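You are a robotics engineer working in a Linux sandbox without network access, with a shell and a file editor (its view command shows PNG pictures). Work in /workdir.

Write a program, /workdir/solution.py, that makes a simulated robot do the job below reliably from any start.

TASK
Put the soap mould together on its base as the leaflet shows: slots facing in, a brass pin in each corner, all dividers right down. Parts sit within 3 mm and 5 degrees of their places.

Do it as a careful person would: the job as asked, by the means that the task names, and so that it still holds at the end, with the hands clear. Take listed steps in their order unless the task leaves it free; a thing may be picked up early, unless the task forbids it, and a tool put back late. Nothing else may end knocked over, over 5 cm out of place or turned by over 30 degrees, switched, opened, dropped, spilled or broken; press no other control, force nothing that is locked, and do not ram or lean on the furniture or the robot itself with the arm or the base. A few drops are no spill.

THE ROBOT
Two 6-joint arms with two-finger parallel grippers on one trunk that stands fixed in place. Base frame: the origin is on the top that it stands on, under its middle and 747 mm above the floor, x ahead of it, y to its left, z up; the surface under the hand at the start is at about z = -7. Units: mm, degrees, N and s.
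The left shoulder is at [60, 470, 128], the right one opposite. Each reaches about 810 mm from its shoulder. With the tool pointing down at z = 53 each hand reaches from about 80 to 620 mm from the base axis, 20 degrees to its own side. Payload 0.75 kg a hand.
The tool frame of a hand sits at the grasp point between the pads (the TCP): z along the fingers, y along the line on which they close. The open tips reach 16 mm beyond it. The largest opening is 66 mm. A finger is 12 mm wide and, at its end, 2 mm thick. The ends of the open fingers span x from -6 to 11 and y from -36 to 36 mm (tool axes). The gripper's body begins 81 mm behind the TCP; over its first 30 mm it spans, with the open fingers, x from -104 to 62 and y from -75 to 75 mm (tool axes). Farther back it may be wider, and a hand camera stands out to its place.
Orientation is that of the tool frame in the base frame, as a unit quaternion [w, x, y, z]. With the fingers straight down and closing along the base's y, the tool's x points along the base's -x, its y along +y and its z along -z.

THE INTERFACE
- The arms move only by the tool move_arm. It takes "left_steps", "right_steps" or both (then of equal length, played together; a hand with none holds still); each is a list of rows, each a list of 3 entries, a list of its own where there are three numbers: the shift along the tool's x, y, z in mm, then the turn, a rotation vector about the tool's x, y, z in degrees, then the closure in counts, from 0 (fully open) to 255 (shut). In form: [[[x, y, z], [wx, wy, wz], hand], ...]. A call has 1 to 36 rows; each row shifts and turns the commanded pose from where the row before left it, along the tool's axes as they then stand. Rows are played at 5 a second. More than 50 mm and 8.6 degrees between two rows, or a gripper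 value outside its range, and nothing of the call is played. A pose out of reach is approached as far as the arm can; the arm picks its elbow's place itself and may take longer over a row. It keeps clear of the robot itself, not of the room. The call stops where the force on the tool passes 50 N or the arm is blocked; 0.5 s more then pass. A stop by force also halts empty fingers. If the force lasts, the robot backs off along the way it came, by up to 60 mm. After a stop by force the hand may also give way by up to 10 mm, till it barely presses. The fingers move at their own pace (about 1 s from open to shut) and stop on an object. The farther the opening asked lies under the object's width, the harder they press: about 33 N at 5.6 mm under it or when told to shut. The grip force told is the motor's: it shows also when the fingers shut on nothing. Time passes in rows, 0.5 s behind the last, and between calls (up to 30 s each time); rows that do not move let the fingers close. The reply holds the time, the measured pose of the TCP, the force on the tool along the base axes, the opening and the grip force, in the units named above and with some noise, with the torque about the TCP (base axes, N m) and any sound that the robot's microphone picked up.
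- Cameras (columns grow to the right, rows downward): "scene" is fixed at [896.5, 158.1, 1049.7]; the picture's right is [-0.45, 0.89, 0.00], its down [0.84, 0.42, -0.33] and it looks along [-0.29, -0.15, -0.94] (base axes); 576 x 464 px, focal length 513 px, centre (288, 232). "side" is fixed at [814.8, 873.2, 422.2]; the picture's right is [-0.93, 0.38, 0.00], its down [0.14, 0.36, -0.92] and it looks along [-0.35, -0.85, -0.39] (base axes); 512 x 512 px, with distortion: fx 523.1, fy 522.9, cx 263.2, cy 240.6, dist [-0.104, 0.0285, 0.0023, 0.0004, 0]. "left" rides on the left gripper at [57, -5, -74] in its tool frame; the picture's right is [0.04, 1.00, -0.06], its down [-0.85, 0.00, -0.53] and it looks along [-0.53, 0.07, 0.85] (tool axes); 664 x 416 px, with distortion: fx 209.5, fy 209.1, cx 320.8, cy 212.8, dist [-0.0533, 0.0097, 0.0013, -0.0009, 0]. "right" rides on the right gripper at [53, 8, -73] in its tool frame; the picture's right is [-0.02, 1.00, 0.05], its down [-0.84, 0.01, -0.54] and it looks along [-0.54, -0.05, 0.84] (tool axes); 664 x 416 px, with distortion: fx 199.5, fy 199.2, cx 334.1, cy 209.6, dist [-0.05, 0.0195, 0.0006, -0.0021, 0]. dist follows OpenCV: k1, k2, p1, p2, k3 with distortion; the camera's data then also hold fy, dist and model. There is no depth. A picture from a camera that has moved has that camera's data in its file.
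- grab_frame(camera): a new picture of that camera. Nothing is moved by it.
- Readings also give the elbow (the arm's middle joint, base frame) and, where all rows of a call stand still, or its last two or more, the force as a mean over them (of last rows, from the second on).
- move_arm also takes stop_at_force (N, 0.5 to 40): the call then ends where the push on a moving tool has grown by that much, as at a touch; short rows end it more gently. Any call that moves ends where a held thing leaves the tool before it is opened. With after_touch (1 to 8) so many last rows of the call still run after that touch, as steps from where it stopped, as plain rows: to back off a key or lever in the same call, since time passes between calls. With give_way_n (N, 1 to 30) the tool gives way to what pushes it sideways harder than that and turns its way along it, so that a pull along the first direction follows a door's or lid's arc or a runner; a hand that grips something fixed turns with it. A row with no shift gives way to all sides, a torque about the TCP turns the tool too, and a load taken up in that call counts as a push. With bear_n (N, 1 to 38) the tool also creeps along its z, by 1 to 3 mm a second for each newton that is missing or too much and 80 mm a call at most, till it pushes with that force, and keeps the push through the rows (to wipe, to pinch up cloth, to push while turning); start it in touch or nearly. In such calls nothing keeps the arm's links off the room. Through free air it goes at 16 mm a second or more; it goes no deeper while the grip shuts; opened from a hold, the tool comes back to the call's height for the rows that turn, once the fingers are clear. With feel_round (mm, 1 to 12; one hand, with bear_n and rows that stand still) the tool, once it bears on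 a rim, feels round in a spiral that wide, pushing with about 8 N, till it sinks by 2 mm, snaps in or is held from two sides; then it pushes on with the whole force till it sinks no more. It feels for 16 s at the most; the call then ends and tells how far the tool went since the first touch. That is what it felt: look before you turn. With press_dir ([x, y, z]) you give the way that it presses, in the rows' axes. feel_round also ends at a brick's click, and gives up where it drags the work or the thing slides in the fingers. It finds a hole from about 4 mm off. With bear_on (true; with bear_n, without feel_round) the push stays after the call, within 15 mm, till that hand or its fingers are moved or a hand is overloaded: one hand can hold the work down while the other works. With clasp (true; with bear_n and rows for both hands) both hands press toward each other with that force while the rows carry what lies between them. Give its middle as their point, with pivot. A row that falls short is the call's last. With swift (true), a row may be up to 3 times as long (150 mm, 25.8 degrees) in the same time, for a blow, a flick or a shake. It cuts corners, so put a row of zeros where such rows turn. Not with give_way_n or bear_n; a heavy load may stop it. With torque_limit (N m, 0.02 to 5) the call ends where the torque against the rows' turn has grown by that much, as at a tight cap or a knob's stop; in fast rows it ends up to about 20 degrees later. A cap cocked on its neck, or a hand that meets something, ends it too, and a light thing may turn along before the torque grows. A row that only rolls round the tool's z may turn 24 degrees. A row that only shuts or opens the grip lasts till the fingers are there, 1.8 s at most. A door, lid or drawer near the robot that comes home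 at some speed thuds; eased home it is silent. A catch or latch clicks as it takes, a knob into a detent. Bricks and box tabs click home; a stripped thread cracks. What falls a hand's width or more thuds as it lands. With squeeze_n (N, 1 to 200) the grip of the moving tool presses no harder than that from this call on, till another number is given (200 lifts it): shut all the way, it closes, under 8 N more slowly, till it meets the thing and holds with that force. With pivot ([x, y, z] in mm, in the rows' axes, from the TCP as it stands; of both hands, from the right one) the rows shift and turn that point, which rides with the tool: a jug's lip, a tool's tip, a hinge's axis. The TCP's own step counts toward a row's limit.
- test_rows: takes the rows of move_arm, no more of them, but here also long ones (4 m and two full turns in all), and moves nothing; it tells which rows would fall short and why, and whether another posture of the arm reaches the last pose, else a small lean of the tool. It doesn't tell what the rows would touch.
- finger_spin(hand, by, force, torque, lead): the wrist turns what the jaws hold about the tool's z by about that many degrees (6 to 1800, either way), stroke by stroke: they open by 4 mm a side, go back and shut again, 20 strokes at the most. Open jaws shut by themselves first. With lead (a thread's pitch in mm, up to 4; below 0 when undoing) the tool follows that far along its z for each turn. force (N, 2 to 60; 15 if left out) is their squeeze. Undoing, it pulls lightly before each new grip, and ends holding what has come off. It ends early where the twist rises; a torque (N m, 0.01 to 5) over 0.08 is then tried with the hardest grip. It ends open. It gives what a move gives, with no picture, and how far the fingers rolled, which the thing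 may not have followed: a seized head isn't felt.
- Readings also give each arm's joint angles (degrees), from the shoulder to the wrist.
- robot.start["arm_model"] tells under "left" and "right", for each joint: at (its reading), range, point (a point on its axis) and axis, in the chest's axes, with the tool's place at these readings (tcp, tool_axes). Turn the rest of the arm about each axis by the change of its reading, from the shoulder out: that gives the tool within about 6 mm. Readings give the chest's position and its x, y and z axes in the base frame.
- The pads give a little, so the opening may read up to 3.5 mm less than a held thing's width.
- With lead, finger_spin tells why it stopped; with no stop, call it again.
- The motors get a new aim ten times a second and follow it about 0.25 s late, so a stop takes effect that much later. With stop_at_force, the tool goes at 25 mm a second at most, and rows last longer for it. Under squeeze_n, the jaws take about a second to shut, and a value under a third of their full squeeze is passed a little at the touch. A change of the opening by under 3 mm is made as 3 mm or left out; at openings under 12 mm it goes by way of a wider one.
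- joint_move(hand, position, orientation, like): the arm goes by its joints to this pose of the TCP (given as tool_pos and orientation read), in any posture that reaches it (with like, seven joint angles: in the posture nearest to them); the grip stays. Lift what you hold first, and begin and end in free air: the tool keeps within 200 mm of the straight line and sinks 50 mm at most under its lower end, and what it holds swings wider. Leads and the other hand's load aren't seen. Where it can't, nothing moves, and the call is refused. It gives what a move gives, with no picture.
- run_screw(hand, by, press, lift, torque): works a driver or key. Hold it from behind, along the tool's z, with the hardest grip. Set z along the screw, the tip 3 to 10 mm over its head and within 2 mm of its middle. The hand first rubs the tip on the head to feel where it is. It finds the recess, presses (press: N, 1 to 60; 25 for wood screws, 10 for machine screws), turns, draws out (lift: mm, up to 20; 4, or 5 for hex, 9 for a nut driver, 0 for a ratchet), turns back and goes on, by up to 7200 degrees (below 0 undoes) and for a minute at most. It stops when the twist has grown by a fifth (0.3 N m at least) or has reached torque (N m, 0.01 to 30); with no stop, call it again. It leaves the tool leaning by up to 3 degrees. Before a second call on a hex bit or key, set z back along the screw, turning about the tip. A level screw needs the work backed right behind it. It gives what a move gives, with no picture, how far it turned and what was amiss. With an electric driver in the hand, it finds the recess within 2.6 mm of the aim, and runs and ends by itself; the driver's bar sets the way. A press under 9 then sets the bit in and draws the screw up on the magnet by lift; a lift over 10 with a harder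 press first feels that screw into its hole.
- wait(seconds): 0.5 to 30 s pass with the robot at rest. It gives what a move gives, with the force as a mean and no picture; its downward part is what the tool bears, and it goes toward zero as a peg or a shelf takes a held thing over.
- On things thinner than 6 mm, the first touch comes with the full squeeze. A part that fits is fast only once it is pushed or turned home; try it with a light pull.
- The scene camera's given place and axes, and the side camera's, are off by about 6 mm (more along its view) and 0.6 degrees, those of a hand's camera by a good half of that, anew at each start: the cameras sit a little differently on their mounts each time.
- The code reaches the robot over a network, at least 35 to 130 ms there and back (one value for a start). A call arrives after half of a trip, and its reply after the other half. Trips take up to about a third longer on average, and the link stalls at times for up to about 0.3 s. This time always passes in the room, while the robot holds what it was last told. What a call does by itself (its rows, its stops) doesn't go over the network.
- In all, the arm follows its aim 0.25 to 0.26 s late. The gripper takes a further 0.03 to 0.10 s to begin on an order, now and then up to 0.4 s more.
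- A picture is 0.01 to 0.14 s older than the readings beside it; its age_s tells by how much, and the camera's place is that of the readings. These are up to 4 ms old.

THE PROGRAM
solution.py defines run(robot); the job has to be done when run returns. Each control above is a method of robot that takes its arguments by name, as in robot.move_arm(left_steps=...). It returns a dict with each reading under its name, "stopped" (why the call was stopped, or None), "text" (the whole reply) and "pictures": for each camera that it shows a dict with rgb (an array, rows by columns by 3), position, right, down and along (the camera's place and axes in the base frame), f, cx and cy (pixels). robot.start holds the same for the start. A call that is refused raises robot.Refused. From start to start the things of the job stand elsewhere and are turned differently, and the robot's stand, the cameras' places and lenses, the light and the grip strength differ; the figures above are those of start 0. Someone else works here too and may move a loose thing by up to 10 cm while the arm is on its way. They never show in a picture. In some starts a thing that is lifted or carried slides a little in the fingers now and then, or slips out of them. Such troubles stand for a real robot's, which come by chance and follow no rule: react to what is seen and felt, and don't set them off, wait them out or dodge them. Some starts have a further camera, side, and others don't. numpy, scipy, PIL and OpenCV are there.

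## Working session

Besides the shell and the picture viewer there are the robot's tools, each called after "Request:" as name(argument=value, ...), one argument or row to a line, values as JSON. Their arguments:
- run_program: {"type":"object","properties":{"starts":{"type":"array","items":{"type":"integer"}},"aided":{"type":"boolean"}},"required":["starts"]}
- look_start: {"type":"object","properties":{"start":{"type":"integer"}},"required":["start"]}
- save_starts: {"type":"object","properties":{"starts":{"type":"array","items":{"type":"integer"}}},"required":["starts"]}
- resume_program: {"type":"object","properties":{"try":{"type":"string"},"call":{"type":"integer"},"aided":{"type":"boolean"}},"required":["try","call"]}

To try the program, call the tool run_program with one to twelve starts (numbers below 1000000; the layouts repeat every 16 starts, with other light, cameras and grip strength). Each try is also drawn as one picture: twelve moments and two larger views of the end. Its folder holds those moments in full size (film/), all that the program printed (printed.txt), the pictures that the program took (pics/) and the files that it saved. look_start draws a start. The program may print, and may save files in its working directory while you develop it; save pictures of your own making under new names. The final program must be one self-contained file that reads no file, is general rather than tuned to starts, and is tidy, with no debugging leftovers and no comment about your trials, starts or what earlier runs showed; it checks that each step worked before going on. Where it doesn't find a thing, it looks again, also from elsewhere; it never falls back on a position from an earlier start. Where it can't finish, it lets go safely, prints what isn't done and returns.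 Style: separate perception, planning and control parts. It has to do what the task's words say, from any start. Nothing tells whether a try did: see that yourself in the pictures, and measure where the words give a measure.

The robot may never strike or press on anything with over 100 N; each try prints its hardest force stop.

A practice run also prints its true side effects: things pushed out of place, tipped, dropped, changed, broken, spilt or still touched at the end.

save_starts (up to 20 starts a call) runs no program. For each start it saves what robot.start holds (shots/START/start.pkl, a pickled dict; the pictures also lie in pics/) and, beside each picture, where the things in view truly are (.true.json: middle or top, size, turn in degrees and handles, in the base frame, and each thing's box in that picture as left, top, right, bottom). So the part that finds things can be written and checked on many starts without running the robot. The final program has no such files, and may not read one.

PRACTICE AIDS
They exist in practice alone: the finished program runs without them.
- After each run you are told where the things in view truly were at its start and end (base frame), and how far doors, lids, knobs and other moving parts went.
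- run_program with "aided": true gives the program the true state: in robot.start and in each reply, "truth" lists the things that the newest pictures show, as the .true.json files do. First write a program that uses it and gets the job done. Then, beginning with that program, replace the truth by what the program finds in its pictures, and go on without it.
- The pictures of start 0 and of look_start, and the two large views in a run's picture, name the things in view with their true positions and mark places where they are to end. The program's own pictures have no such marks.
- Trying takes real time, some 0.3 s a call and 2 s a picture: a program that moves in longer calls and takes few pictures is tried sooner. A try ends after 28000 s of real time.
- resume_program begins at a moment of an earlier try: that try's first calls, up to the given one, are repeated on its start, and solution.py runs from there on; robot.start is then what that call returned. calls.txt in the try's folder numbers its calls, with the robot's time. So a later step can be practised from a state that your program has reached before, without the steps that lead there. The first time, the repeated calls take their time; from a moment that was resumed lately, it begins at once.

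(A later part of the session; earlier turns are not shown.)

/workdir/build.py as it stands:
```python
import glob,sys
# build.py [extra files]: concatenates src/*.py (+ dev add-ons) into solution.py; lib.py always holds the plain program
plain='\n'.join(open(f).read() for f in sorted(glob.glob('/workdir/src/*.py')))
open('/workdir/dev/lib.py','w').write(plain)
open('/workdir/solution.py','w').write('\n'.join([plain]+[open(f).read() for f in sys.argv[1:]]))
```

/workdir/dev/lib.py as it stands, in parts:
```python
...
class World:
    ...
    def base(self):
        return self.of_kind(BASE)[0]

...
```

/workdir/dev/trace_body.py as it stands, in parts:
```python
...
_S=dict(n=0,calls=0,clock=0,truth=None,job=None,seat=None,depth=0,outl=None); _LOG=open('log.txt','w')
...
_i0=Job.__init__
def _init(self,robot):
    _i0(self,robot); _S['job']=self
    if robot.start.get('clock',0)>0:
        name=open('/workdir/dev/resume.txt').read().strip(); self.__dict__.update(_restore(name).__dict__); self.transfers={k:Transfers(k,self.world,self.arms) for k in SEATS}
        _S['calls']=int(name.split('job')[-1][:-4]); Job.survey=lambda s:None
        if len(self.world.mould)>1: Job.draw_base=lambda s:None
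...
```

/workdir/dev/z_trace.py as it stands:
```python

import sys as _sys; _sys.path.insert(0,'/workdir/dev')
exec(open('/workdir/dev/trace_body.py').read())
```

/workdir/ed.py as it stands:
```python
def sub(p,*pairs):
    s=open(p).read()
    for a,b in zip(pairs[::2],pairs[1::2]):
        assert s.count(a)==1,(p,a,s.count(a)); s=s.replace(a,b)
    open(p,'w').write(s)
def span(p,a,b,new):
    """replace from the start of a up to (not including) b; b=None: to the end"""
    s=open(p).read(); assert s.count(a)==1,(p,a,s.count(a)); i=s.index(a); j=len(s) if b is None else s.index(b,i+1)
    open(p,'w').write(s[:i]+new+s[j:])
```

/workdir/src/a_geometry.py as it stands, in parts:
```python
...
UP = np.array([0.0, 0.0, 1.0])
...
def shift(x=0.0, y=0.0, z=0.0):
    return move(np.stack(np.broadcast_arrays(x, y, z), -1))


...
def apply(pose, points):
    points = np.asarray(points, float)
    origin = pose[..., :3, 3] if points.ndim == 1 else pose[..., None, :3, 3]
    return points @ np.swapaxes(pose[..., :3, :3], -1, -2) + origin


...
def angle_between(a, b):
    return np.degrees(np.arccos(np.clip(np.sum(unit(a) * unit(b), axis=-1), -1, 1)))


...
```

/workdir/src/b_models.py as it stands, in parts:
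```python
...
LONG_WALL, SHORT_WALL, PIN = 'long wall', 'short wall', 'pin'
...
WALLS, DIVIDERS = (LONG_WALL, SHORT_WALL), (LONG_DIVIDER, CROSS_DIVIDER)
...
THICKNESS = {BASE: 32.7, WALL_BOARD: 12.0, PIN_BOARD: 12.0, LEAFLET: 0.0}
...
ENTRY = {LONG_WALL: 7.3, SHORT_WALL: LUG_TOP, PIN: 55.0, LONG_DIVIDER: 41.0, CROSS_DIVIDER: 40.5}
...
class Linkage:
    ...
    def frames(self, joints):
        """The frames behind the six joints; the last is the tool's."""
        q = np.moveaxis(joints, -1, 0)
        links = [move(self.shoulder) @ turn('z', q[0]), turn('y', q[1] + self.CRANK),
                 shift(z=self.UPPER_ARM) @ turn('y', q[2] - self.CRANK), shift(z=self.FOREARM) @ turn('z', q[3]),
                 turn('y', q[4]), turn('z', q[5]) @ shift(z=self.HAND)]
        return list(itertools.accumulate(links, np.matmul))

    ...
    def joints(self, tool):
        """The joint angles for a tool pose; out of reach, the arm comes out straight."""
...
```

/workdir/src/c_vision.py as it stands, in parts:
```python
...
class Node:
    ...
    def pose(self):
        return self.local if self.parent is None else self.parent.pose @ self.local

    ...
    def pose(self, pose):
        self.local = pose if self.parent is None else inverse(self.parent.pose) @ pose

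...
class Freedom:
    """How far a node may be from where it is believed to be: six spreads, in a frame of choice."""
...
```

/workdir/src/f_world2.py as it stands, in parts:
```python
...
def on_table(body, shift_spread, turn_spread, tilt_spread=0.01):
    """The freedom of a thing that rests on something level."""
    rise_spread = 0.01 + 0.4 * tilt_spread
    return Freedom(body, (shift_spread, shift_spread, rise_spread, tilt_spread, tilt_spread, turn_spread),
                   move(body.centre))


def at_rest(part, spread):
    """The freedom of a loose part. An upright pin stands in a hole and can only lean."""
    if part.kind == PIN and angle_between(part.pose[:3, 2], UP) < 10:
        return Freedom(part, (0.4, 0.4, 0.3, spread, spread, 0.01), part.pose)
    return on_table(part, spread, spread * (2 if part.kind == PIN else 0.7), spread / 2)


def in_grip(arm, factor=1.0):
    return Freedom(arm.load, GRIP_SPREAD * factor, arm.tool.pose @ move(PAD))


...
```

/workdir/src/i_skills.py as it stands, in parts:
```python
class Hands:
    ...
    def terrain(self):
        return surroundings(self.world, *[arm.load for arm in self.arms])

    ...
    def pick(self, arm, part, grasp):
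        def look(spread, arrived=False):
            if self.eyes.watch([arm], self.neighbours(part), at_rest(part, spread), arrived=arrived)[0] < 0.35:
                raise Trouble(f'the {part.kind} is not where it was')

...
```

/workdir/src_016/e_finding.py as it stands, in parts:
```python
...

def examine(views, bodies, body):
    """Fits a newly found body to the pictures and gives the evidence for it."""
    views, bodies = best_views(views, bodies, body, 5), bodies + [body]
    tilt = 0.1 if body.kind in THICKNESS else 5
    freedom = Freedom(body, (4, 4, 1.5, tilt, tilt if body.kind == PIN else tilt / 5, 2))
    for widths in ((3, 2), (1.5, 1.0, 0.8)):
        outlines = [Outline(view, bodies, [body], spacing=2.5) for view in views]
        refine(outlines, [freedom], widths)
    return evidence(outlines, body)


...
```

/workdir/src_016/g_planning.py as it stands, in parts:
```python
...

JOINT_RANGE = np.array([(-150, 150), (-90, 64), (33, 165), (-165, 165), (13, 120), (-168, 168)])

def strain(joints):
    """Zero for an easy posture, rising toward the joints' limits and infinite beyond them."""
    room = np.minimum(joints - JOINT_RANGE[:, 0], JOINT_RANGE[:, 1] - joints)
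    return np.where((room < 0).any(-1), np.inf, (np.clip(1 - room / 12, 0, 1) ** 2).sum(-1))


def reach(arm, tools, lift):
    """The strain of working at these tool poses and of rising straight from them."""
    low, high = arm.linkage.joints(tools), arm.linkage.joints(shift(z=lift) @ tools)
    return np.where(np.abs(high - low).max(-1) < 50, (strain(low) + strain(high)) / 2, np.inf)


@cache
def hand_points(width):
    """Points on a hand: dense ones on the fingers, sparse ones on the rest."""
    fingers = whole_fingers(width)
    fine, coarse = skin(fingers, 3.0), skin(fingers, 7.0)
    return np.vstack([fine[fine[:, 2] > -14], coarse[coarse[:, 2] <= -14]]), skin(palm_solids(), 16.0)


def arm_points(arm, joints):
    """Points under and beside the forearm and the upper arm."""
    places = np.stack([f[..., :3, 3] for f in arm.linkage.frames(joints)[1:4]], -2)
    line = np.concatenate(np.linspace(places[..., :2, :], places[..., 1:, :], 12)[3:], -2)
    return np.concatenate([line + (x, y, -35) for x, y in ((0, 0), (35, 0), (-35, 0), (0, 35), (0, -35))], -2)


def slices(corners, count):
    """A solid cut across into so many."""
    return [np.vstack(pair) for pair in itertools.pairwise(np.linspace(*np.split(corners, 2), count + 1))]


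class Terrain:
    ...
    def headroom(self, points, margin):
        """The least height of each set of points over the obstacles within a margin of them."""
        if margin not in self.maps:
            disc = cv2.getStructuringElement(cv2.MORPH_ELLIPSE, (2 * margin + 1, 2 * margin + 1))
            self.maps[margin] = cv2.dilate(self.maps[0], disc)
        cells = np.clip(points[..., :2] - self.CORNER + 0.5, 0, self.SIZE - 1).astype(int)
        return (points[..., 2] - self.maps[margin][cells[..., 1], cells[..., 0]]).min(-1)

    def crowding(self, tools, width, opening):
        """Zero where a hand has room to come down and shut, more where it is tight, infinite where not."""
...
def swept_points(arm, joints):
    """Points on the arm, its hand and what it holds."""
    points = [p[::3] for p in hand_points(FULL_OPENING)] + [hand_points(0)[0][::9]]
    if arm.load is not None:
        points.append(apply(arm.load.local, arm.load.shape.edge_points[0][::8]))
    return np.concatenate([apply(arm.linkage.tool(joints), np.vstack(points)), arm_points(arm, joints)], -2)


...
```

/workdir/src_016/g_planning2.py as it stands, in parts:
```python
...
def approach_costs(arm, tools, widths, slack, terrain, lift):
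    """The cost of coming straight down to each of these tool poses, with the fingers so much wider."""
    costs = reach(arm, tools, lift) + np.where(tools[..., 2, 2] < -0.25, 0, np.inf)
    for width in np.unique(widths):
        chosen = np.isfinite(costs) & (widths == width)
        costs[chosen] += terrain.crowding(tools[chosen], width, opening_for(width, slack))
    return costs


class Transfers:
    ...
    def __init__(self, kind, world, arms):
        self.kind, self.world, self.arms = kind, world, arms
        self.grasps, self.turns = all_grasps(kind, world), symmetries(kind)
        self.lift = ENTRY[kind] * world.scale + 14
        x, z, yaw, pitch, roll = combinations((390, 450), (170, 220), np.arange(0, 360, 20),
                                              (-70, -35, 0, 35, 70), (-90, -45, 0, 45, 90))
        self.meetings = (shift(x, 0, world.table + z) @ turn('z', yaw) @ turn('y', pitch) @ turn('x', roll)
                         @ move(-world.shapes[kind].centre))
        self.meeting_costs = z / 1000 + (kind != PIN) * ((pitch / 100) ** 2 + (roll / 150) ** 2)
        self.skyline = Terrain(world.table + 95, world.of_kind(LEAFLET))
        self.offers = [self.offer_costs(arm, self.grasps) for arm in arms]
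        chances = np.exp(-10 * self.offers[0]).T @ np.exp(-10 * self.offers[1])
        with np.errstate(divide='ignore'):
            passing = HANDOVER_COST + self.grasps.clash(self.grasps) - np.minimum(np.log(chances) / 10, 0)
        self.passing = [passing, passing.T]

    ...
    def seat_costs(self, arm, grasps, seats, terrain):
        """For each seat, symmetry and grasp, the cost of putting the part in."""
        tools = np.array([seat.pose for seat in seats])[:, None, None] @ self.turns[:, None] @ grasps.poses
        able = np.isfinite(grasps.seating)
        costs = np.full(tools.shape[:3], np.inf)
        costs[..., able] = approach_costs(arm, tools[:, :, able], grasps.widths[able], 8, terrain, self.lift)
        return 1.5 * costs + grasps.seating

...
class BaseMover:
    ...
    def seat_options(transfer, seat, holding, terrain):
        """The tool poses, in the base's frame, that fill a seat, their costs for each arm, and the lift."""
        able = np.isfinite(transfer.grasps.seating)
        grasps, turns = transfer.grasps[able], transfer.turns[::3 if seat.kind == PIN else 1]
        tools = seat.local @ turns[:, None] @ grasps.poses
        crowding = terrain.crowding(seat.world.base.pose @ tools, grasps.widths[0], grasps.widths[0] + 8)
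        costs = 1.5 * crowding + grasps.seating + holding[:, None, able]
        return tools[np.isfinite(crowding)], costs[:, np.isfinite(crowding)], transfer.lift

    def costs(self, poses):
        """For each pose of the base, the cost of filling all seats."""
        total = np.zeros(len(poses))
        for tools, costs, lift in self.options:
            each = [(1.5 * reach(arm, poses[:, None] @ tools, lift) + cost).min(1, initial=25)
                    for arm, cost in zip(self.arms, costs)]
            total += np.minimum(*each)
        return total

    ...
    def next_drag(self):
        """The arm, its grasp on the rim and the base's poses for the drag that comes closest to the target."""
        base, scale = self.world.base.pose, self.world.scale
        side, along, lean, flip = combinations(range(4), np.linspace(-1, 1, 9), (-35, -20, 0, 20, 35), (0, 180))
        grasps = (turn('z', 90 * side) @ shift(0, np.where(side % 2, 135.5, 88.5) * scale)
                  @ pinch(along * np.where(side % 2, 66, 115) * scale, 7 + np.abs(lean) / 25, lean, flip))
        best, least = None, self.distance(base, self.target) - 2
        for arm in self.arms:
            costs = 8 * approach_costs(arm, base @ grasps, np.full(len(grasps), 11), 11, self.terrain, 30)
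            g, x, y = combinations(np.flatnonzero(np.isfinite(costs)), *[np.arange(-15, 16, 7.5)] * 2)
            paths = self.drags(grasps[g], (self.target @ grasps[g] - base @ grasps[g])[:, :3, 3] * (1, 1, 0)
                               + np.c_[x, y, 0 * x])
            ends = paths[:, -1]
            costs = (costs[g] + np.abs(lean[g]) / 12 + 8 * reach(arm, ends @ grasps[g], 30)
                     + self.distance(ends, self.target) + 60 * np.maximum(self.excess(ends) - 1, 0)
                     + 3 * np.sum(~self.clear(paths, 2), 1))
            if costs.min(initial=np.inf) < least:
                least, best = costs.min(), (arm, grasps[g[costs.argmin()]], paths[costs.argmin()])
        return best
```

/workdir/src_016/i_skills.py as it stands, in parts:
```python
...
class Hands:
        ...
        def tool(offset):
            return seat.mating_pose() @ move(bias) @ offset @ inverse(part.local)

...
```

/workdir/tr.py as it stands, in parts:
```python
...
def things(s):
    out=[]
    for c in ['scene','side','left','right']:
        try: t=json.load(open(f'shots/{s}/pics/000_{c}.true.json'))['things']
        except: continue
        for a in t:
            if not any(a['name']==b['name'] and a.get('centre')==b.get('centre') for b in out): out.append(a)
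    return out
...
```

View /workdir/v/a.png

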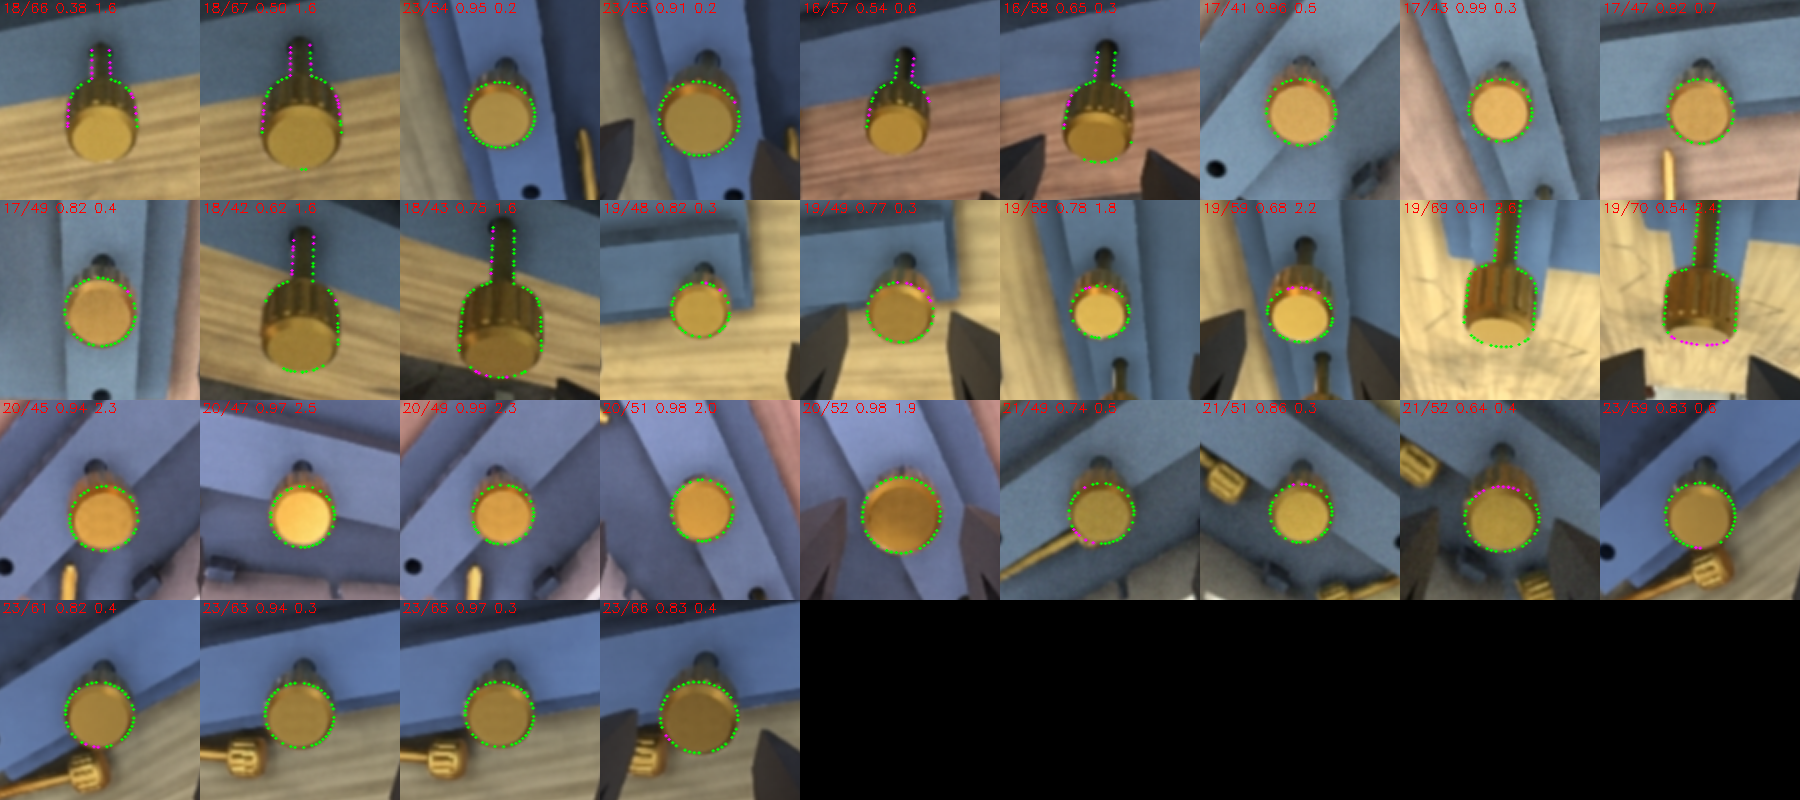

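```bash
cd /workdir && export OMP_NUM_THREADS=1 OPENBLAS_NUM_THREADS=1 && cat dev/t_dry.py dev/sv.py && python - <<'E'
from ed import *
span('src/g_planning.py','def reach(arm, tools, lift):','@cache\ndef hand_points','''def reach(arm, tools, lift, terrain):
    """The strain of working at these tool poses and of rising straight from them, with the arm clear of things."""
    low, high = arm.linkage.joints(tools), arm.linkage.joints(shift(z=lift) @ tools)
    costs = np.where(np.abs(high - low).max(-1) < 50, (strain(low) + strain(high)) / 2, np.inf)
    room = terrain.headroom(underside(arm, low[np.isfinite(costs)]), ARM_RADIUS)
    costs[np.isfinite(costs)] += np.where(room < 0, np.inf, np.clip(1 - room / 20, 0, 1))
    return costs


''')
span('src/g_planning.py','def arm_points(arm, joints):','def slices(','''def underside(arm, joints):
    """Points under the upper arm and the forearm."""
    places = np.stack([f[..., :3, 3] for f in arm.linkage.frames(joints)[1:4]], -2)
    return np.concatenate(np.linspace(places[..., :2, :], places[..., 1:, :], 12)[3:], -2) - ARM_RADIUS * UP


''')
sub('src/g_planning.py','''    return np.concatenate([apply(arm.linkage.tool(joints), np.vstack(points)), arm_points(arm, joints)], -2)''',
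'''    line, sides = underside(arm, joints), ARM_RADIUS * np.array([(0, 0, 0), (1, 0, 0), (-1, 0, 0), (0, 1, 0), (0, -1, 0)])
    return np.concatenate([apply(arm.linkage.tool(joints), np.vstack(points)), *(line + side for side in sides)], -2)''',
'JOINT_RANGE = ','ARM_RADIUS = 35\nJOINT_RANGE = ')
sub('src/g_planning2.py','costs = reach(arm, tools, lift) +','costs = reach(arm, tools, lift, terrain) +',
'reach(arm, poses[:, None] @ tools, lift)','reach(arm, poses[:, None] @ tools, lift, self.terrain)',
'8 * reach(arm, ends @ grasps[g], 30)','8 * reach(arm, ends @ grasps[g], 30, self.terrain)',
'''        tools = np.array([seat.pose for seat in seats])[:, None, None] @ self.turns[:, None] @ grasps.poses
''','''        tools = self.overshoot @ np.array([seat.pose for seat in seats])[:, None, None] @ self.turns[:, None] @ grasps.poses
''','''        self.lift = ENTRY[kind] * world.scale + 14
''','''        self.lift, self.overshoot = ENTRY[kind] * world.scale + 14, shift(z=-6 * (kind in DIVIDERS))
''','terrain.crowding(seat.world.base.pose @ tools,','terrain.crowding(transfer.overshoot @ seat.world.base.pose @ tools,')
sub('src/e_finding.py','''    tilt = 0.1 if body.kind in THICKNESS else 5
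    freedom = Freedom(body, (4, 4, 1.5, tilt, tilt if body.kind == PIN else tilt / 5, 2))
''','''    tilt = 0.1 if body.kind in THICKNESS else 5
    freedom = leaning(body, 2.5) or Freedom(body, (4, 4, 1.5, tilt, tilt if body.kind == PIN else tilt / 5, 2))
''','''def examine(views''','''def leaning(body, spread):
    """The freedom of an upright pin, which stands in a hole and can only lean; None for anything else."""
    if body.kind == PIN and angle_between(body.pose[:3, 2], UP) < 10:
        return Freedom(body, (0.5, 0.5, 0.4, spread, spread, 0.01), body.pose)
    return None


def examine(views''')
span('src/f_world2.py','def at_rest(part','def in_grip','''def at_rest(part, spread):
    return leaning(part, spread) or on_table(part, spread, spread * (2 if part.kind == PIN else 0.7), spread / 2)


''')
sub('src/i_skills.py',"arrived=arrived)[0] < 0.35:","arrived=arrived)[0] < 0.3:")
E
python build.py dev/z_trace.py; echo /workdir/runs/016_start20/job290.pkl > dev/resume.txt
```

```text
# dry run of the job logic with an ideal robot and no vision
from sv import *
import lib
def dry(st):
    w,arms,fv,hv=load(st); w.bodies=[]
    for k,P in pickle.load(open(f'v/parts{st}.pkl','rb')): w.add(k,P)
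    job=Job(arms[0].robot); job.world=job.eyes.world=job.hands.world=w; job.arms[:]=arms; rows=[0]; out=[]
    def follow(s,path,learning=0): s.reading=np.array(path[-1])-s.offsets; s.calibrate(s.offsets,s.mount); rows[0]+=len(path)+4
    Arm.follow=follow; Arm.play=lambda s,*a,**k:None; Arm.holds=lambda s,w:True; Eyes.watch=lambda s,*a,**k:(1,1)
    def wrapped(n):
        f=getattr(job.hands,n)
        def g(*a):
            r=f(*a)
            if n=='route':
                if r[1]<15: out.append(f'room{r[1]:.0f}')
            elif n=='post_watcher': out.append(f'w{length((r[-1].tool.pose@r[-1].mount)[:3,3]-a[0].load.centre):.0f}' if len(r)>1 else 'NOWATCH')
            else: out.append({'pick':'| '+a[1].kind[0] if n=='pick' else '','hand_over':'H','insert':'','put_down':'ASIDE','drag_base':'DRAG'}[n]+a[0].side[0].upper())
            return r
        setattr(job.hands,n,g)
    for n in('pick','hand_over','put_down','drag_base','post_watcher','route'): wrapped(n)
    t=time.time(); job.transfers={k:Transfers(k,w,arms) for k in SEATS}; job.draw_base(); out.append(f'{time.time()-t:.0f}s')
    try:
        while job.advance(): pass
    except Trouble as e: out.append(f'TROUBLE {e}')
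    print(st,' '.join(out),'rows',rows[0],f'{time.time()-t:.0f}s')
for st in map(int,sys.argv[1:]): dry(st)
from util import *
import lib,pickle,time,sys,os,types
from truth import truth_poses,things
STARTS=[16,17,18,20,21,22,23,25,26,28,30]
def load(st,fresh=False):
    D=pickle.load(open(f'/workdir/runs/014_start{st}/survey.pkl','rb')); robot=types.SimpleNamespace(start=D['start'])
    arms=[Arm(robot,s) for s in('left','right')]; w=World(); p=D['scene']; fv=[View(p,Node('c',camera_pose(p)))]; hv=[]
    for side,p,q,wd,_ in D['hand']:
        a=arms[side=='right']; a.reading,a.width=q,wd; hv.append(HandView(p,a))
    f=f'/workdir/v/cal{st}.pkl'
    if fresh or not os.path.exists(f):
        w.resize(rough_scale(fv,w.table))
        for k in THICKNESS: find(k,1,fv,w)
        c=Calibration(w,arms,fv,hv); ok=c.run(); s,B=truth_poses(things(st)); print(st,ok,c.values[:12],c.values[-2:],round(100*s,2),(w.base.pose-[P for k,P in B if k=='base'][0])[:3,3])
        pickle.dump((w.table,w.scale,[(b.kind,b.pose) for b in w.bodies],[(a.offsets,a.mount) for a in arms],fv[0].camera.pose),open(f,'wb')); w=World()
    w.table,s,bs,cal,fv[0].camera.pose=pickle.load(open(f,'rb')); w.resize(s)
    for k,P in bs: w.add(k,P)
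    for a,c in zip(arms,cal): a.calibrate(*c); a.reading=a.linkage.joints(parked(a))-a.offsets; a.width=66; a.calibrate(*c)
    for v in hv: v.place()
    return w,arms,fv,hv
if __name__=='__main__':
    for st in map(int,sys.argv[1:]): load(st,True)
```

```bash
cd /workdir && export OMP_NUM_THREADS=1 OPENBLAS_NUM_THREADS=1 && (nohup python dev/t_dry.py 16 17 18 20 21 22 23 25 26 28 30 > v/dry.txt 2>&1 &)
```

```text
(no output)
```

Request:
resume_program(
  try="016_start20",
  call=290,
)

```text
start 20: the program crashed; ended at 595 s after 0 calls; force stops 0; side effects: sm pin2 is still touched; picture: runs/017_start20/film.png
truly, at the start (base frame, mm): soap mould base middle [459.0, -43.0, 12.0], turned 109.0 degrees; long mould wall middle [441.0, -492.0, 27.0], turned -12.0 degrees; short mould wall middle [482.0, -348.0, 27.0], turned -12.0 degrees; long mould wall middle [452.0, -444.0, 27.0], turned -12.0 degrees; short mould wall middle [483.0, -298.0, 27.0], turned -12.0 degrees; long divider middle [453.0, -388.0, 25.0], turned -5.0 degrees; cross divider middle [372.0, 270.0, 34.0], turned -90.0 degrees; brass corner pin middle [613.0, 166.0, 21.0], turned 91.0 degrees; cross divider middle [448.0, 238.0, 34.0], turned 81.0 degrees; brass corner pin middle [589.0, 223.0, 40.0], turned 39.0 degrees; cross divider middle [480.0, 256.0, 34.0], turned -93.0 degrees; brass corner pin middle [589.0, 277.0, 40.0], turned 87.0 degrees; cross divider middle [533.0, 249.0, 34.0], turned -86.0 degrees; brass corner pin middle [548.0, 344.0, 9.0], turned -151.0 degrees; soap mould leaflet middle [164.0, -91.0, 123.0], turned 85.0 degrees; mould wall board middle [462.0, -395.0, 4.0], turned 78.0 degrees
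truly, at the end (base frame, mm): soap mould base middle [434.0, -25.0, 12.0], turned 95.0 degrees; long mould wall middle [358.0, -31.0, 49.0], turned -85.0 degrees; short mould wall middle [424.0, 101.0, 49.0], turned -175.0 degrees; long mould wall middle [511.0, -18.0, 49.0], turned 95.0 degrees; short mould wall middle [446.0, -149.0, 49.0], turned 5.0 degrees; long divider middle [453.0, -389.0, 25.0], turned -5.0 degrees; cross divider middle [372.0, 270.0, 34.0], turned -90.0 degrees; brass corner pin middle [613.0, 166.0, 21.0], turned 91.0 degrees; cross divider middle [448.0, 238.0, 34.0], turned 81.0 degrees; brass corner pin middle [589.0, 223.0, 40.0], turned 39.0 degrees; cross divider middle [480.0, 256.0, 34.0], turned -93.0 degrees; brass corner pin middle [589.0, 277.0, 97.0], turned 87.0 degrees; cross divider middle [533.0, 249.0, 34.0], turned -86.0 degrees; brass corner pin middle [548.0, 344.0, 9.0], turned -151.0 degrees; divider board middle [490.0, 255.0, 12.0], turned 87.0 degrees; mould wall board middle [462.0, -396.0, 4.0], turned 78.0 degrees
CRASH            ~~~^^^^^^^^^^^^^
  File "solution.py", line 1962, in __init__
    self.given_mount = self.mount = inverse(self.tool.pose) @ camera_pose(robot.start['pictures'][side])
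                                                                          ~~~~~~~~~~~~~~~~~~~~~~~^^^^^^
KeyError: 'right'

Traceback (most recent call last):
  File "<string>", line 107, in run
AttributeError: 'NoneType' object has no attribute 'world'
```

```bash
cd /workdir && python - <<'E'
from ed import *
sub('dev/trace_body.py',"""    _i0(self,robot); _S['job']=self
    if robot.start.get('clock',0)>0:""","""    _S['job']=self
    if not robot.start.get('clock',0): _i0(self,robot)
    else:""")
E
python build.py dev/z_trace.py; cat v/dry.txt
```

```text
16 DRAGL 20s | lR w177 | lR HR w177 | sR w226 | sR HR w176 | pL w177 | pL w168 | pL HL w177 | pL w168 | lR w176 | cL w139 | cL w139 | cL w139 | cL w132 rows 3475 58s
17 DRAGR 19s | lR w222 | lR w178 | sR w233 | sR HR w229 | pL w276 | pL w173 | pL HL w276 | pL HL w222 | lR w179 | cL w175 | cL w175 | cL HL w175 | cL HL w175 rows 3526 57s
18 16s | lR w224 | lR w177 | sR w226 | sR HR w176 | pL w160 | pL w168 | pL HL w217 | pL HL w226 | lR w225 | cL w171 | cL HL w221 | cL HL w165 | cL HL HR HL w171 rows 4117 58s
20 DRAGR 18s | lR w227 | lR w182 | sR w227 | sR HR w177 | pL w139 | pL w170 | pL w130 | pL HL w219 | lR w177 | cL w172 | cL w172 | cL w127 | cL HL w166 rows 3482 57s
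21 DRAGL 19s | lR w178 | lR w175 | sR w228 | sR HR w178 | pL w172 | pL w228 | pL w133 TROUBLE no pin is seen rows 1700 39s
22 DRAGR 18s | lR w178 | lR w175 | sR w227 | sR HR w178 | pL w164 | pL w164 | pL w171 TROUBLE no pin can be reached rows 1651 42s
23 DRAGL 19s | lR w178 | lR HR w228 | sR HR w178 | sR HR HL w183 | pL w171 | pL w280 | pL w132 | cL ASIDEL | pL HL w171 | lR HR w178 | cL w174 | cL w223 | cL w174 | cL w174 rows 4010 66s
25 DRAGR 19s | lR w178 TROUBLE no long wall is seen rows 278 21s
26 17s | lR w226 | lR w228 | sR w229 | sR w226 | pL w173 | pR w179 TROUBLE no pin can be reached rows 1288 36s
28 DRAGL 19s | lR w177 | lR HR w232 | sR HR w182 | sR HR HL w226 | pL w169 | pL w218 | pL w139 | pL w130 | lR HR w132 | cL w221 | cL w221 | cL w172 | cL w172 rows 3879 59s
30 DRAGL 19s | lR w179 | lR HR w174 | sR w229 | sR HR w179 | pL w222 | pL w173 | pL room15 w216 | pL w173 | lR w179 | cL w225 | cL w175 | cL w175 | cL w175 rows 3453 58s
```

Request:
resume_program(
  try="016_start20",
  call=290,
)

```text
start 20: the program ran to its end; ended at 1183 s after 335 calls; force stops 0; side effects: none; picture: runs/018_start20/film.png
truly, at the start (base frame, mm): soap mould base middle [459.0, -43.0, 12.0], turned 109.0 degrees; long mould wall middle [441.0, -492.0, 27.0], turned -12.0 degrees; short mould wall middle [482.0, -348.0, 27.0], turned -12.0 degrees; long mould wall middle [452.0, -444.0, 27.0], turned -12.0 degrees; short mould wall middle [483.0, -298.0, 27.0], turned -12.0 degrees; long divider middle [453.0, -388.0, 25.0], turned -5.0 degrees; cross divider middle [372.0, 270.0, 34.0], turned -90.0 degrees; brass corner pin middle [613.0, 166.0, 21.0], turned 91.0 degrees; cross divider middle [448.0, 238.0, 34.0], turned 81.0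 degrees; brass corner pin middle [589.0, 223.0, 40.0], turned 39.0 degrees; cross divider middle [480.0, 256.0, 34.0], turned -93.0 degrees; brass corner pin middle [589.0, 277.0, 40.0], turned 87.0 degrees; cross divider middle [533.0, 249.0, 34.0], turned -86.0 degrees; brass corner pin middle [548.0, 344.0, 9.0], turned -151.0 degrees; soap mould leaflet middle [164.0, -91.0, 123.0], turned 85.0 degrees; mould wall board middle [462.0, -395.0, 4.0], turned 78.0 degrees
truly, at the end (base frame, mm): soap mould base middle [434.0, -25.0, 12.0], turned 95.0 degrees; long mould wall middle [358.0, -31.0, 49.0], turned -85.0 degrees; short mould wall middle [423.0, 103.0, 50.0], turned -175.0 degrees; long mould wall middle [511.0, -17.0, 49.0], turned 95.0 degrees; short mould wall middle [446.0, -151.0, 49.0], turned 5.0 degrees; long divider middle [439.0, -26.0, 54.0], turned 94.0 degrees; cross divider middle [375.0, 267.0, 34.0], turned -90.0 degrees; brass corner pin middle [370.0, -157.0, 52.0], turned -175.0 degrees; cross divider middle [450.0, 235.0, 34.0], turned 81.0 degrees; brass corner pin middle [499.0, 109.0, 52.0], turned 5.0 degrees; cross divider middle [483.0, 254.0, 34.0], turned -93.0 degrees; brass corner pin middle [347.0, 96.0, 52.0], turned -67.0 degrees; cross divider middle [536.0, 246.0, 34.0], turned -86.0 degrees; brass corner pin middle [523.0, -144.0, 52.0], turned -139.0 degrees; mould wall board middle [462.0, -397.0, 4.0], turned 78.0 degrees
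no long divider can be reached
no long divider can be reached
no long divider can be reached
no long divider can be reached
```

```bash
cd /workdir && sed -n 1,62p runs/018_start20/log.txt | cut -c1-130; echo ...; grep -c "" runs/018_start20/log.txt; grep "ENTER\|SINK\|failed\|INSERT\|TROUBLE" runs/018_start20/log.txt | cut -c1-80
```

```text
 290     0 DELIVER left
 290     0  INSERT left seat(pin -121,-74)
 292   614   POST_WATCHER left seat(pin -121,-74)
 293   619     dist [232, 236] q [-49.4 16.2 82.5 -6.9 72.6 -143.0]
 295   619   o001 ev 0.61 0.72 d [1.4 0.3 2.8 0.7 0.9 -0.0] r 5 2 rel [2.2 -0.8 61.9 0.1 -0.6 -0.0]
 295   619   ENTER [0.0 0.0] 1
 296   621    . aim [-0.1 -2.3 60.1] err [-1.1 -0.1 -3.2 -0.3 0.4 -0.4]
 297   622    . aim [-0.1 -2.3 60.1] err [-1.7 -0.3 -4.2 -0.2 0.6 0.1]
 298   624    . aim [-0.1 -2.3 60.1] err [0.3 -2.0 -2.4 -0.4 0.1 -0.3]
 299   625    . aim [-0.1 -2.3 60.1] err [-1.5 1.6 -0.6 0.1 0.2 0.1]
 301   625    o002 ev 0.58 0.75 d [0.4 0.3 -0.8 0.3 -0.1 0.0] r 4 2 rel [-1.0 0.0 62.3 0.6 0.2 -0.0]
 302   627    . aim [0.0 -2.3 60.1] err [0.2 0.5 0.6 0.1 -0.2 0.3]
 304   627    o003 ev 0.57 0.74 d [0.0 0.0 0.0 0.5 0.0 0.0] r 4 2 rel [0.4 -1.5 60.6 0.6 -0.2 0.0]
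 305   629    . aim [0.0 -2.3 53.1] err [0.9 0.1 1.2 0.1 -0.3 -0.3]
 306   630    . aim [0.0 -2.3 49.2] err [-0.1 1.8 -0.1 0.1 0.0 0.2]
 307   632    . aim [0.0 -2.3 44.1] err [0.9 0.6 0.3 0.2 -0.2 -0.1]
 309   632    o004 ev 0.63 0.74 d [-0.0 -0.1 0.2 0.7 0.8 0.1] r 4 2 rel [1.7 -0.8 44.0 1.0 -1.0 0.0]
 309   632   SINK
 310   634    . aim [0.6 -3.5 44.0] err [0.6 1.4 -0.8 0.1 -0.2 0.1]
 311   635    . aim [0.6 -3.5 44.0] err [0.2 1.1 -0.7 0.1 -0.1 0.2]
 312   636    . aim [0.0 0.0 37.6] err [1.2 0.4 -0.5 0.1 -0.1 0.1]
 313   638    . aim [0.0 0.0 31.8] err [1.1 0.3 0.4 -0.0 0.0 -0.0]
 314   639    . aim [0.0 0.0 26.0] err [0.4 0.2 -0.1 0.0 0.1 0.0]
 315   640    . aim [0.0 -0.0 20.2] err [0.8 0.5 1.1 -0.0 0.0 0.0]
 316   641    . aim [0.0 0.0 14.4] err [0.4 0.6 0.9 0.0 0.1 0.1]
 317   642    . aim [0.0 0.0 8.6] err [1.1 0.4 1.6 0.0 -0.0 -0.1]
 318   644    . aim [0.0 0.0 2.8] err [1.0 0.2 1.2 -0.1 -0.0 -0.1]
 319   645    . aim [0.0 -0.0 -3.0] err [0.9 0.1 1.2 -0.1 -0.0 -0.1]
 320   649    press -4.00 moved [-0.2 -0.1 -0.3]
 322   649    o005 ev 0.90 0.72 d [0.1 0.5 -1.2 -0.0 -0.0 0.0] r 3 2 rel [0.7 -0.1 -2.2 0.3 -0.0 0.0]
 326   653   o006 ev 0.92 0.72 d [-0.3 0.2 0.2 -0.0 -0.0 0.0] r 4 2 rel [0.5 -0.7 -2.1 0.0 -0.0 0.0]
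 327   659 FETCH pin
 327   659  PICK cost 0.1
 327   659   PICK left pin@[587.1 225.8 42.7] g(pad[0.0 0.0 66.6] z[-0.3 0.0 -0.9] x[0.9 -0.0 -0.3] w18.9)
 329   667    o007 ev 0.60 0.65 d [0.0 0.1 -0.1 -0.3 1.4 0.0] r 1
 334   673    o008 ev 0.59 0.67 d [-0.1 -0.1 -0.3 0.0 -0.4 0.0] r 0
 340   681    TAKE pin@[586.6 226.1 42.4] g(pad[0.0 0.0 66.6] z[-0.3 0.0 -0.9] x[0.9 -0.0 -0.3] w18.9)
 341   682      width 17.20 inhand [0.2 0.0 -0.4 0.0 -0.0 -0.0]
 343   685    o009 ev 0.57 0.73 d [-0.8 0.0 2.4 -1.5 -0.6 0.3] r 0
 343   685 DELIVER left
 343   685  INSERT left seat(pin -121,74)
 344   689   POST_WATCHER left seat(pin -121,74)
 345   696     dist [219, 235] q [-33.8 37.1 49.2 -16.2 82.6 51.4]
 347   696   o010 ev 0.69 0.67 d [-0.3 0.1 0.7 0.4 1.5 -0.1] r 3 3 rel [-0.6 -2.4 71.7 0.5 1.3 -0.0]
 347   696   ENTER [0.0 0.0] 1
 348   698    . aim [0.2 -1.0 60.1] err [-0.8 0.1 -2.2 -0.2 0.2 0.0]
 349   699    . aim [0.2 -1.0 60.1] err [0.3 -0.1 -3.0 -0.1 0.1 -0.0]
 350   700    . aim [0.2 -1.0 60.1] err [-0.4 -0.3 -1.0 -0.2 0.2 0.1]
 352   700    o011 ev 0.70 0.66 d [-0.2 -0.0 0.3 0.0 0.7 0.0] r 3 3 rel [-0.9 -1.1 59.4 -0.2 0.9 0.0]
 353   702    . aim [0.4 -0.9 60.1] err [-0.3 0.7 1.0 -0.2 0.1 0.2]
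 354   703    . aim [0.4 -0.9 60.1] err [0.8 0.2 -1.6 -0.0 -0.1 -0.1]
 355   704    . aim [0.4 -0.9 60.1] err [-0.3 0.3 -1.3 0.1 0.1 -0.2]
 357   704    o012 ev 0.68 0.66 d [-0.2 0.0 0.3 0.2 0.3 -0.0] r 3 3 rel [0.1 -0.9 58.5 -0.1 0.4 -0.0]
 358   706    . aim [0.4 -0.9 53.1] err [-0.8 -0.5 -0.6 -0.2 0.2 0.1]
 359   708    . aim [0.4 -0.9 48.3] err [-0.6 -0.2 0.1 -0.1 0.2 0.1]
 360   709    . aim [0.4 -0.9 44.1] err [-0.7 -0.7 0.5 -0.2 0.2 0.0]
 362   709    o013 ev 0.72 0.64 d [0.2 -0.1 -0.4 -0.4 0.0 0.1] r 3 4 rel [-0.8 -1.1 44.9 0.2 0.3 0.0]
 362   709   SINK
 363   711    . aim [0.0 -0.0 38.9] err [-0.5 -0.6 1.7 -0.1 0.1 0.1]
 364   712    . aim [0.0 -0.0 32.9] err [-0.2 -0.1 2.7 0.1 -0.0 -0.0]
 365   713    . aim [0.0 0.0 26.9] err [0.1 -0.1 2.3 0.0 -0.1 -0.1]
 366   715    . aim [0.0 0.0 21.0] err [0.4 -0.2 2.3 0.1 -0.1 0.1]
...
244
 290     0  INSERT left seat(pin -121,-74)
 295   619   ENTER [0.0 0.0] 1
 309   632   SINK
 343   685  INSERT left seat(pin -121,74)
 347   696   ENTER [0.0 0.0] 1
 362   709   SINK
 391   754  INSERT left seat(pin 121,-74)
 395   766   ENTER [0.0 0.0] 1
 405   775   SINK
 501   949  INSERT right seat(pin 121,74)
 506   967   ENTER [0.0 0.0] 1
 514   974   SINK
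 540  1019  INSERT right seat(long divider 0,0)
 545  1037   ENTER [0.0 0.0] 1
 562  1054   SINK
 589  1093   TROUBLE no long divider can be reached
 601  1125   TROUBLE no long divider can be reached
 613  1154   TROUBLE no long divider can be reached
 625  1183   TROUBLE no long divider can be reached
```

```bash
cd /workdir && grep -A75 "FETCH long divider" runs/018_start20/log.txt | head -75 | cut -c1-140
```

```text
 530   999 FETCH long divider
 530   999  PICK cost 0.1
 530   999   PICK right long divider@[456.6 -386.2 25.8] g(pad[0.0 0.0 30.1] z[0.3 0.0 -0.9] x[0.9 -0.0 0.3] w4.2)
 533  1010    o047 ev 0.82 0.75 d [0.1 0.8 0.1 -0.3 0.2 -0.2] r 3
 535  1012    o048 ev 0.83 0.72 d [0.2 0.1 0.0 -0.1 -0.1 -0.0] r 3
 537  1015    TAKE long divider@[456.9 -385.3 25.9] g(pad[0.0 0.0 30.1] z[0.3 0.0 -0.9] x[0.9 -0.0 0.3] w4.2)
 538  1016      width 3.30 inhand [-0.0 0.0 0.1 0.0 0.1 0.0]
 540  1019    o049 ev 0.65 0.74 d [0.2 0.2 -0.4 0.2 0.6 0.0] r 3
 540  1019 DELIVER right
 540  1019  INSERT right seat(long divider 0,0)
 542  1031   POST_WATCHER right seat(long divider 0,0)
 543  1037     dist [186, 226] q [44.5 38.1 53.0 15.6 76.0 126.9]
 545  1037   o050 ev 0.56 0.62 d [-0.8 -0.1 -1.7 -0.1 -0.3 0.0] r 3 1 rel [-1.5 -1.3 66.6 0.5 0.2 0.2]
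 545  1037   ENTER [0.0 0.0] 1
 546  1040    . aim [-1.4 0.0 49.5] err [-0.1 0.6 -0.0 0.0 0.1 0.1]
 548  1040    o051 ev 0.66 0.59 d [-0.1 0.1 -0.4 -0.3 0.3 -0.1] r 3 1 rel [-1.7 1.0 50.3 0.4 2.1 0.2]
 549  1041    . aim [-1.2 0.0 49.5] err [0.8 0.1 -5.0 -0.2 -0.3 -0.3]
 550  1043    . aim [-1.2 0.0 49.5] err [0.7 -0.8 -4.3 -0.3 -0.2 0.2]
 551  1044    . aim [-1.2 0.0 49.5] err [0.5 -0.5 -0.9 -0.2 -0.3 0.2]
 552  1045    . aim [-1.2 0.0 49.5] err [-0.2 0.1 -0.7 -0.2 -0.1 -0.2]
 554  1045    o052 ev 0.65 0.58 d [-0.1 -0.0 -0.2 -0.1 0.1 -0.0] r 3 1 rel [-1.5 0.1 49.1 -0.1 1.7 -0.2]
 555  1047    . aim [-1.5 0.1 42.5] err [-0.8 -0.5 -0.4 -0.0 0.3 0.0]
 556  1049    . aim [0.9 0.1 42.5] err [-0.2 -0.4 -2.4 -0.1 -0.2 0.1]
 557  1050    . aim [0.9 0.1 42.5] err [0.7 -1.4 -2.7 -0.4 -0.4 0.0]
 558  1051    . aim [0.9 0.1 38.5] err [0.8 0.7 -0.2 -0.1 0.3 -0.3]
 559  1053    . aim [-0.3 0.1 34.0] err [0.3 1.7 0.4 0.2 -0.0 -0.3]
 560  1054    . aim [-0.3 0.1 29.5] err [0.9 1.5 -1.3 0.2 -0.0 -0.3]
 562  1054    o053 ev 0.70 0.55 d [-1.3 0.1 1.2 -0.3 0.0 0.0] r 3 3 rel [1.4 1.6 26.8 0.4 -0.1 -0.6]
 562  1054   SINK
 563  1056    . aim [-0.0 0.0 26.8] err [1.6 0.9 -1.5 -0.1 -0.1 -0.3]
 564  1057    . aim [-0.0 0.0 26.8] err [1.5 1.2 -0.0 -0.1 -0.1 -0.2]
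 565  1059    . aim [-0.0 -0.0 20.8] err [1.8 1.7 0.6 0.0 -0.0 -0.3]
 566  1060    . aim [-0.0 -0.0 14.9] err [2.1 1.7 1.9 0.1 -0.1 -0.3]
 567  1061    . aim [0.0 -0.0 8.9] err [2.4 2.0 3.0 0.1 0.1 -0.4]
 568  1063    . aim [0.0 0.0 3.0] err [2.3 2.3 6.6 0.1 0.3 -0.5]
 569  1064    . aim [0.0 0.0 14.5] err [2.6 2.1 -5.0 -0.0 -0.2 -0.6]
 571  1064    o054 ev 0.60 0.57 d [-0.7 0.0 -1.3 0.2 0.5 0.0] r 2 4 rel [3.0 2.2 9.0 0.1 0.3 -0.7]
 572  1066    . aim [0.0 0.0 9.0] err [3.1 2.0 0.1 -0.0 0.1 -0.5]
 573  1067    . aim [0.0 0.0 9.0] err [3.1 2.0 -0.0 -0.0 0.1 -0.5]
 574  1069    . aim [0.0 0.0 3.0] err [3.1 2.1 5.7 0.1 -0.0 -0.4]
 575  1071    . aim [-0.0 0.0 -3.0] err [3.0 2.5 8.9 0.2 0.4 -0.5]
 576  1075    press -4.00 moved [0.1 -0.1 -0.8]
 578  1075    o055 ev 0.48 0.57 d [-0.1 0.1 -0.1 0.2 0.1 -0.1] r 2 4 rel [3.0 2.9 5.0 0.2 0.6 -1.0]
 579  1079    press -9.00 moved [0.2 -0.0 -1.0]
 581  1079    o056 ev 0.45 0.57 d [0.1 0.0 0.1 0.4 0.2 0.3] r 2 4 rel [3.1 3.0 4.0 0.5 0.9 -1.0]
 582  1084    press -16.00 moved [0.0 -0.1 -1.6]
 584  1084    o057 ev 0.42 0.56 d [0.1 0.1 -0.0 0.2 0.3 -0.0] r 2 5 rel [3.3 3.2 2.5 0.7 1.3 -1.1]
 588  1087   o058 ev 0.40 0.59 d [-0.1 0.1 0.0 0.1 0.0 -0.0] r 2 5 rel [3.2 3.4 2.5 0.8 1.3 -1.1]
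 589  1093 FETCH long divider
 589  1093  PICK cost inf
 589  1093   TROUBLE no long divider can be reached
 591  1098 TAKE_STOCK [456.6 -386.2 25.8]
 601  1125  FIND_MISSING 
 601  1125  o059 missing []
 601  1125   known: ll(178,-87,130;0) bb(435,-23,13;0) wb(465,-393,-2;0) pb(489,258,13;0) lw(358,-29,49;0) lw(511,-16,49;1) sw(423,103,50;0)
 601  1125 FETCH long divider
 601  1125  PICK cost inf
 601  1125   TROUBLE no long divider can be reached
 603  1130 TAKE_STOCK [456.6 -386.2 25.8]
 613  1154  FIND_MISSING 
 613  1154  o060 missing []
 613  1154   known: ll(178,-87,130;0) bb(435,-23,13;0) wb(465,-393,-2;0) pb(489,258,13;0) lw(358,-29,49;0) lw(511,-16,50;1) sw(423,103,50;0)
 613  1154 FETCH long divider
 613  1154  PICK cost inf
 613  1154   TROUBLE no long divider can be reached
 615  1159 TAKE_STOCK [456.6 -386.2 25.8]
 625  1183  FIND_MISSING 
 625  1183  o061 missing []
 625  1183   known: ll(178,-87,130;0) bb(435,-23,13;0) wb(465,-393,-2;0) pb(489,258,13;0) lw(358,-29,49;0) lw(511,-16,50;1) sw(423,103,50;0)
 625  1183 FETCH long divider
 625  1183  PICK cost inf
 625  1183   TROUBLE no long divider can be reached
 625  1183 END cpu 51 lw[1.4 -0.1 0.3] lw[1.3 0.2 0.7] sw[1.3 0.3 3.0] sw[0.3 0.0 0.5] pp[0.8 -2.1 0.0] pp[2.1 -0.1 0.0] pp[1.0 -0.0 0.0] pp
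```

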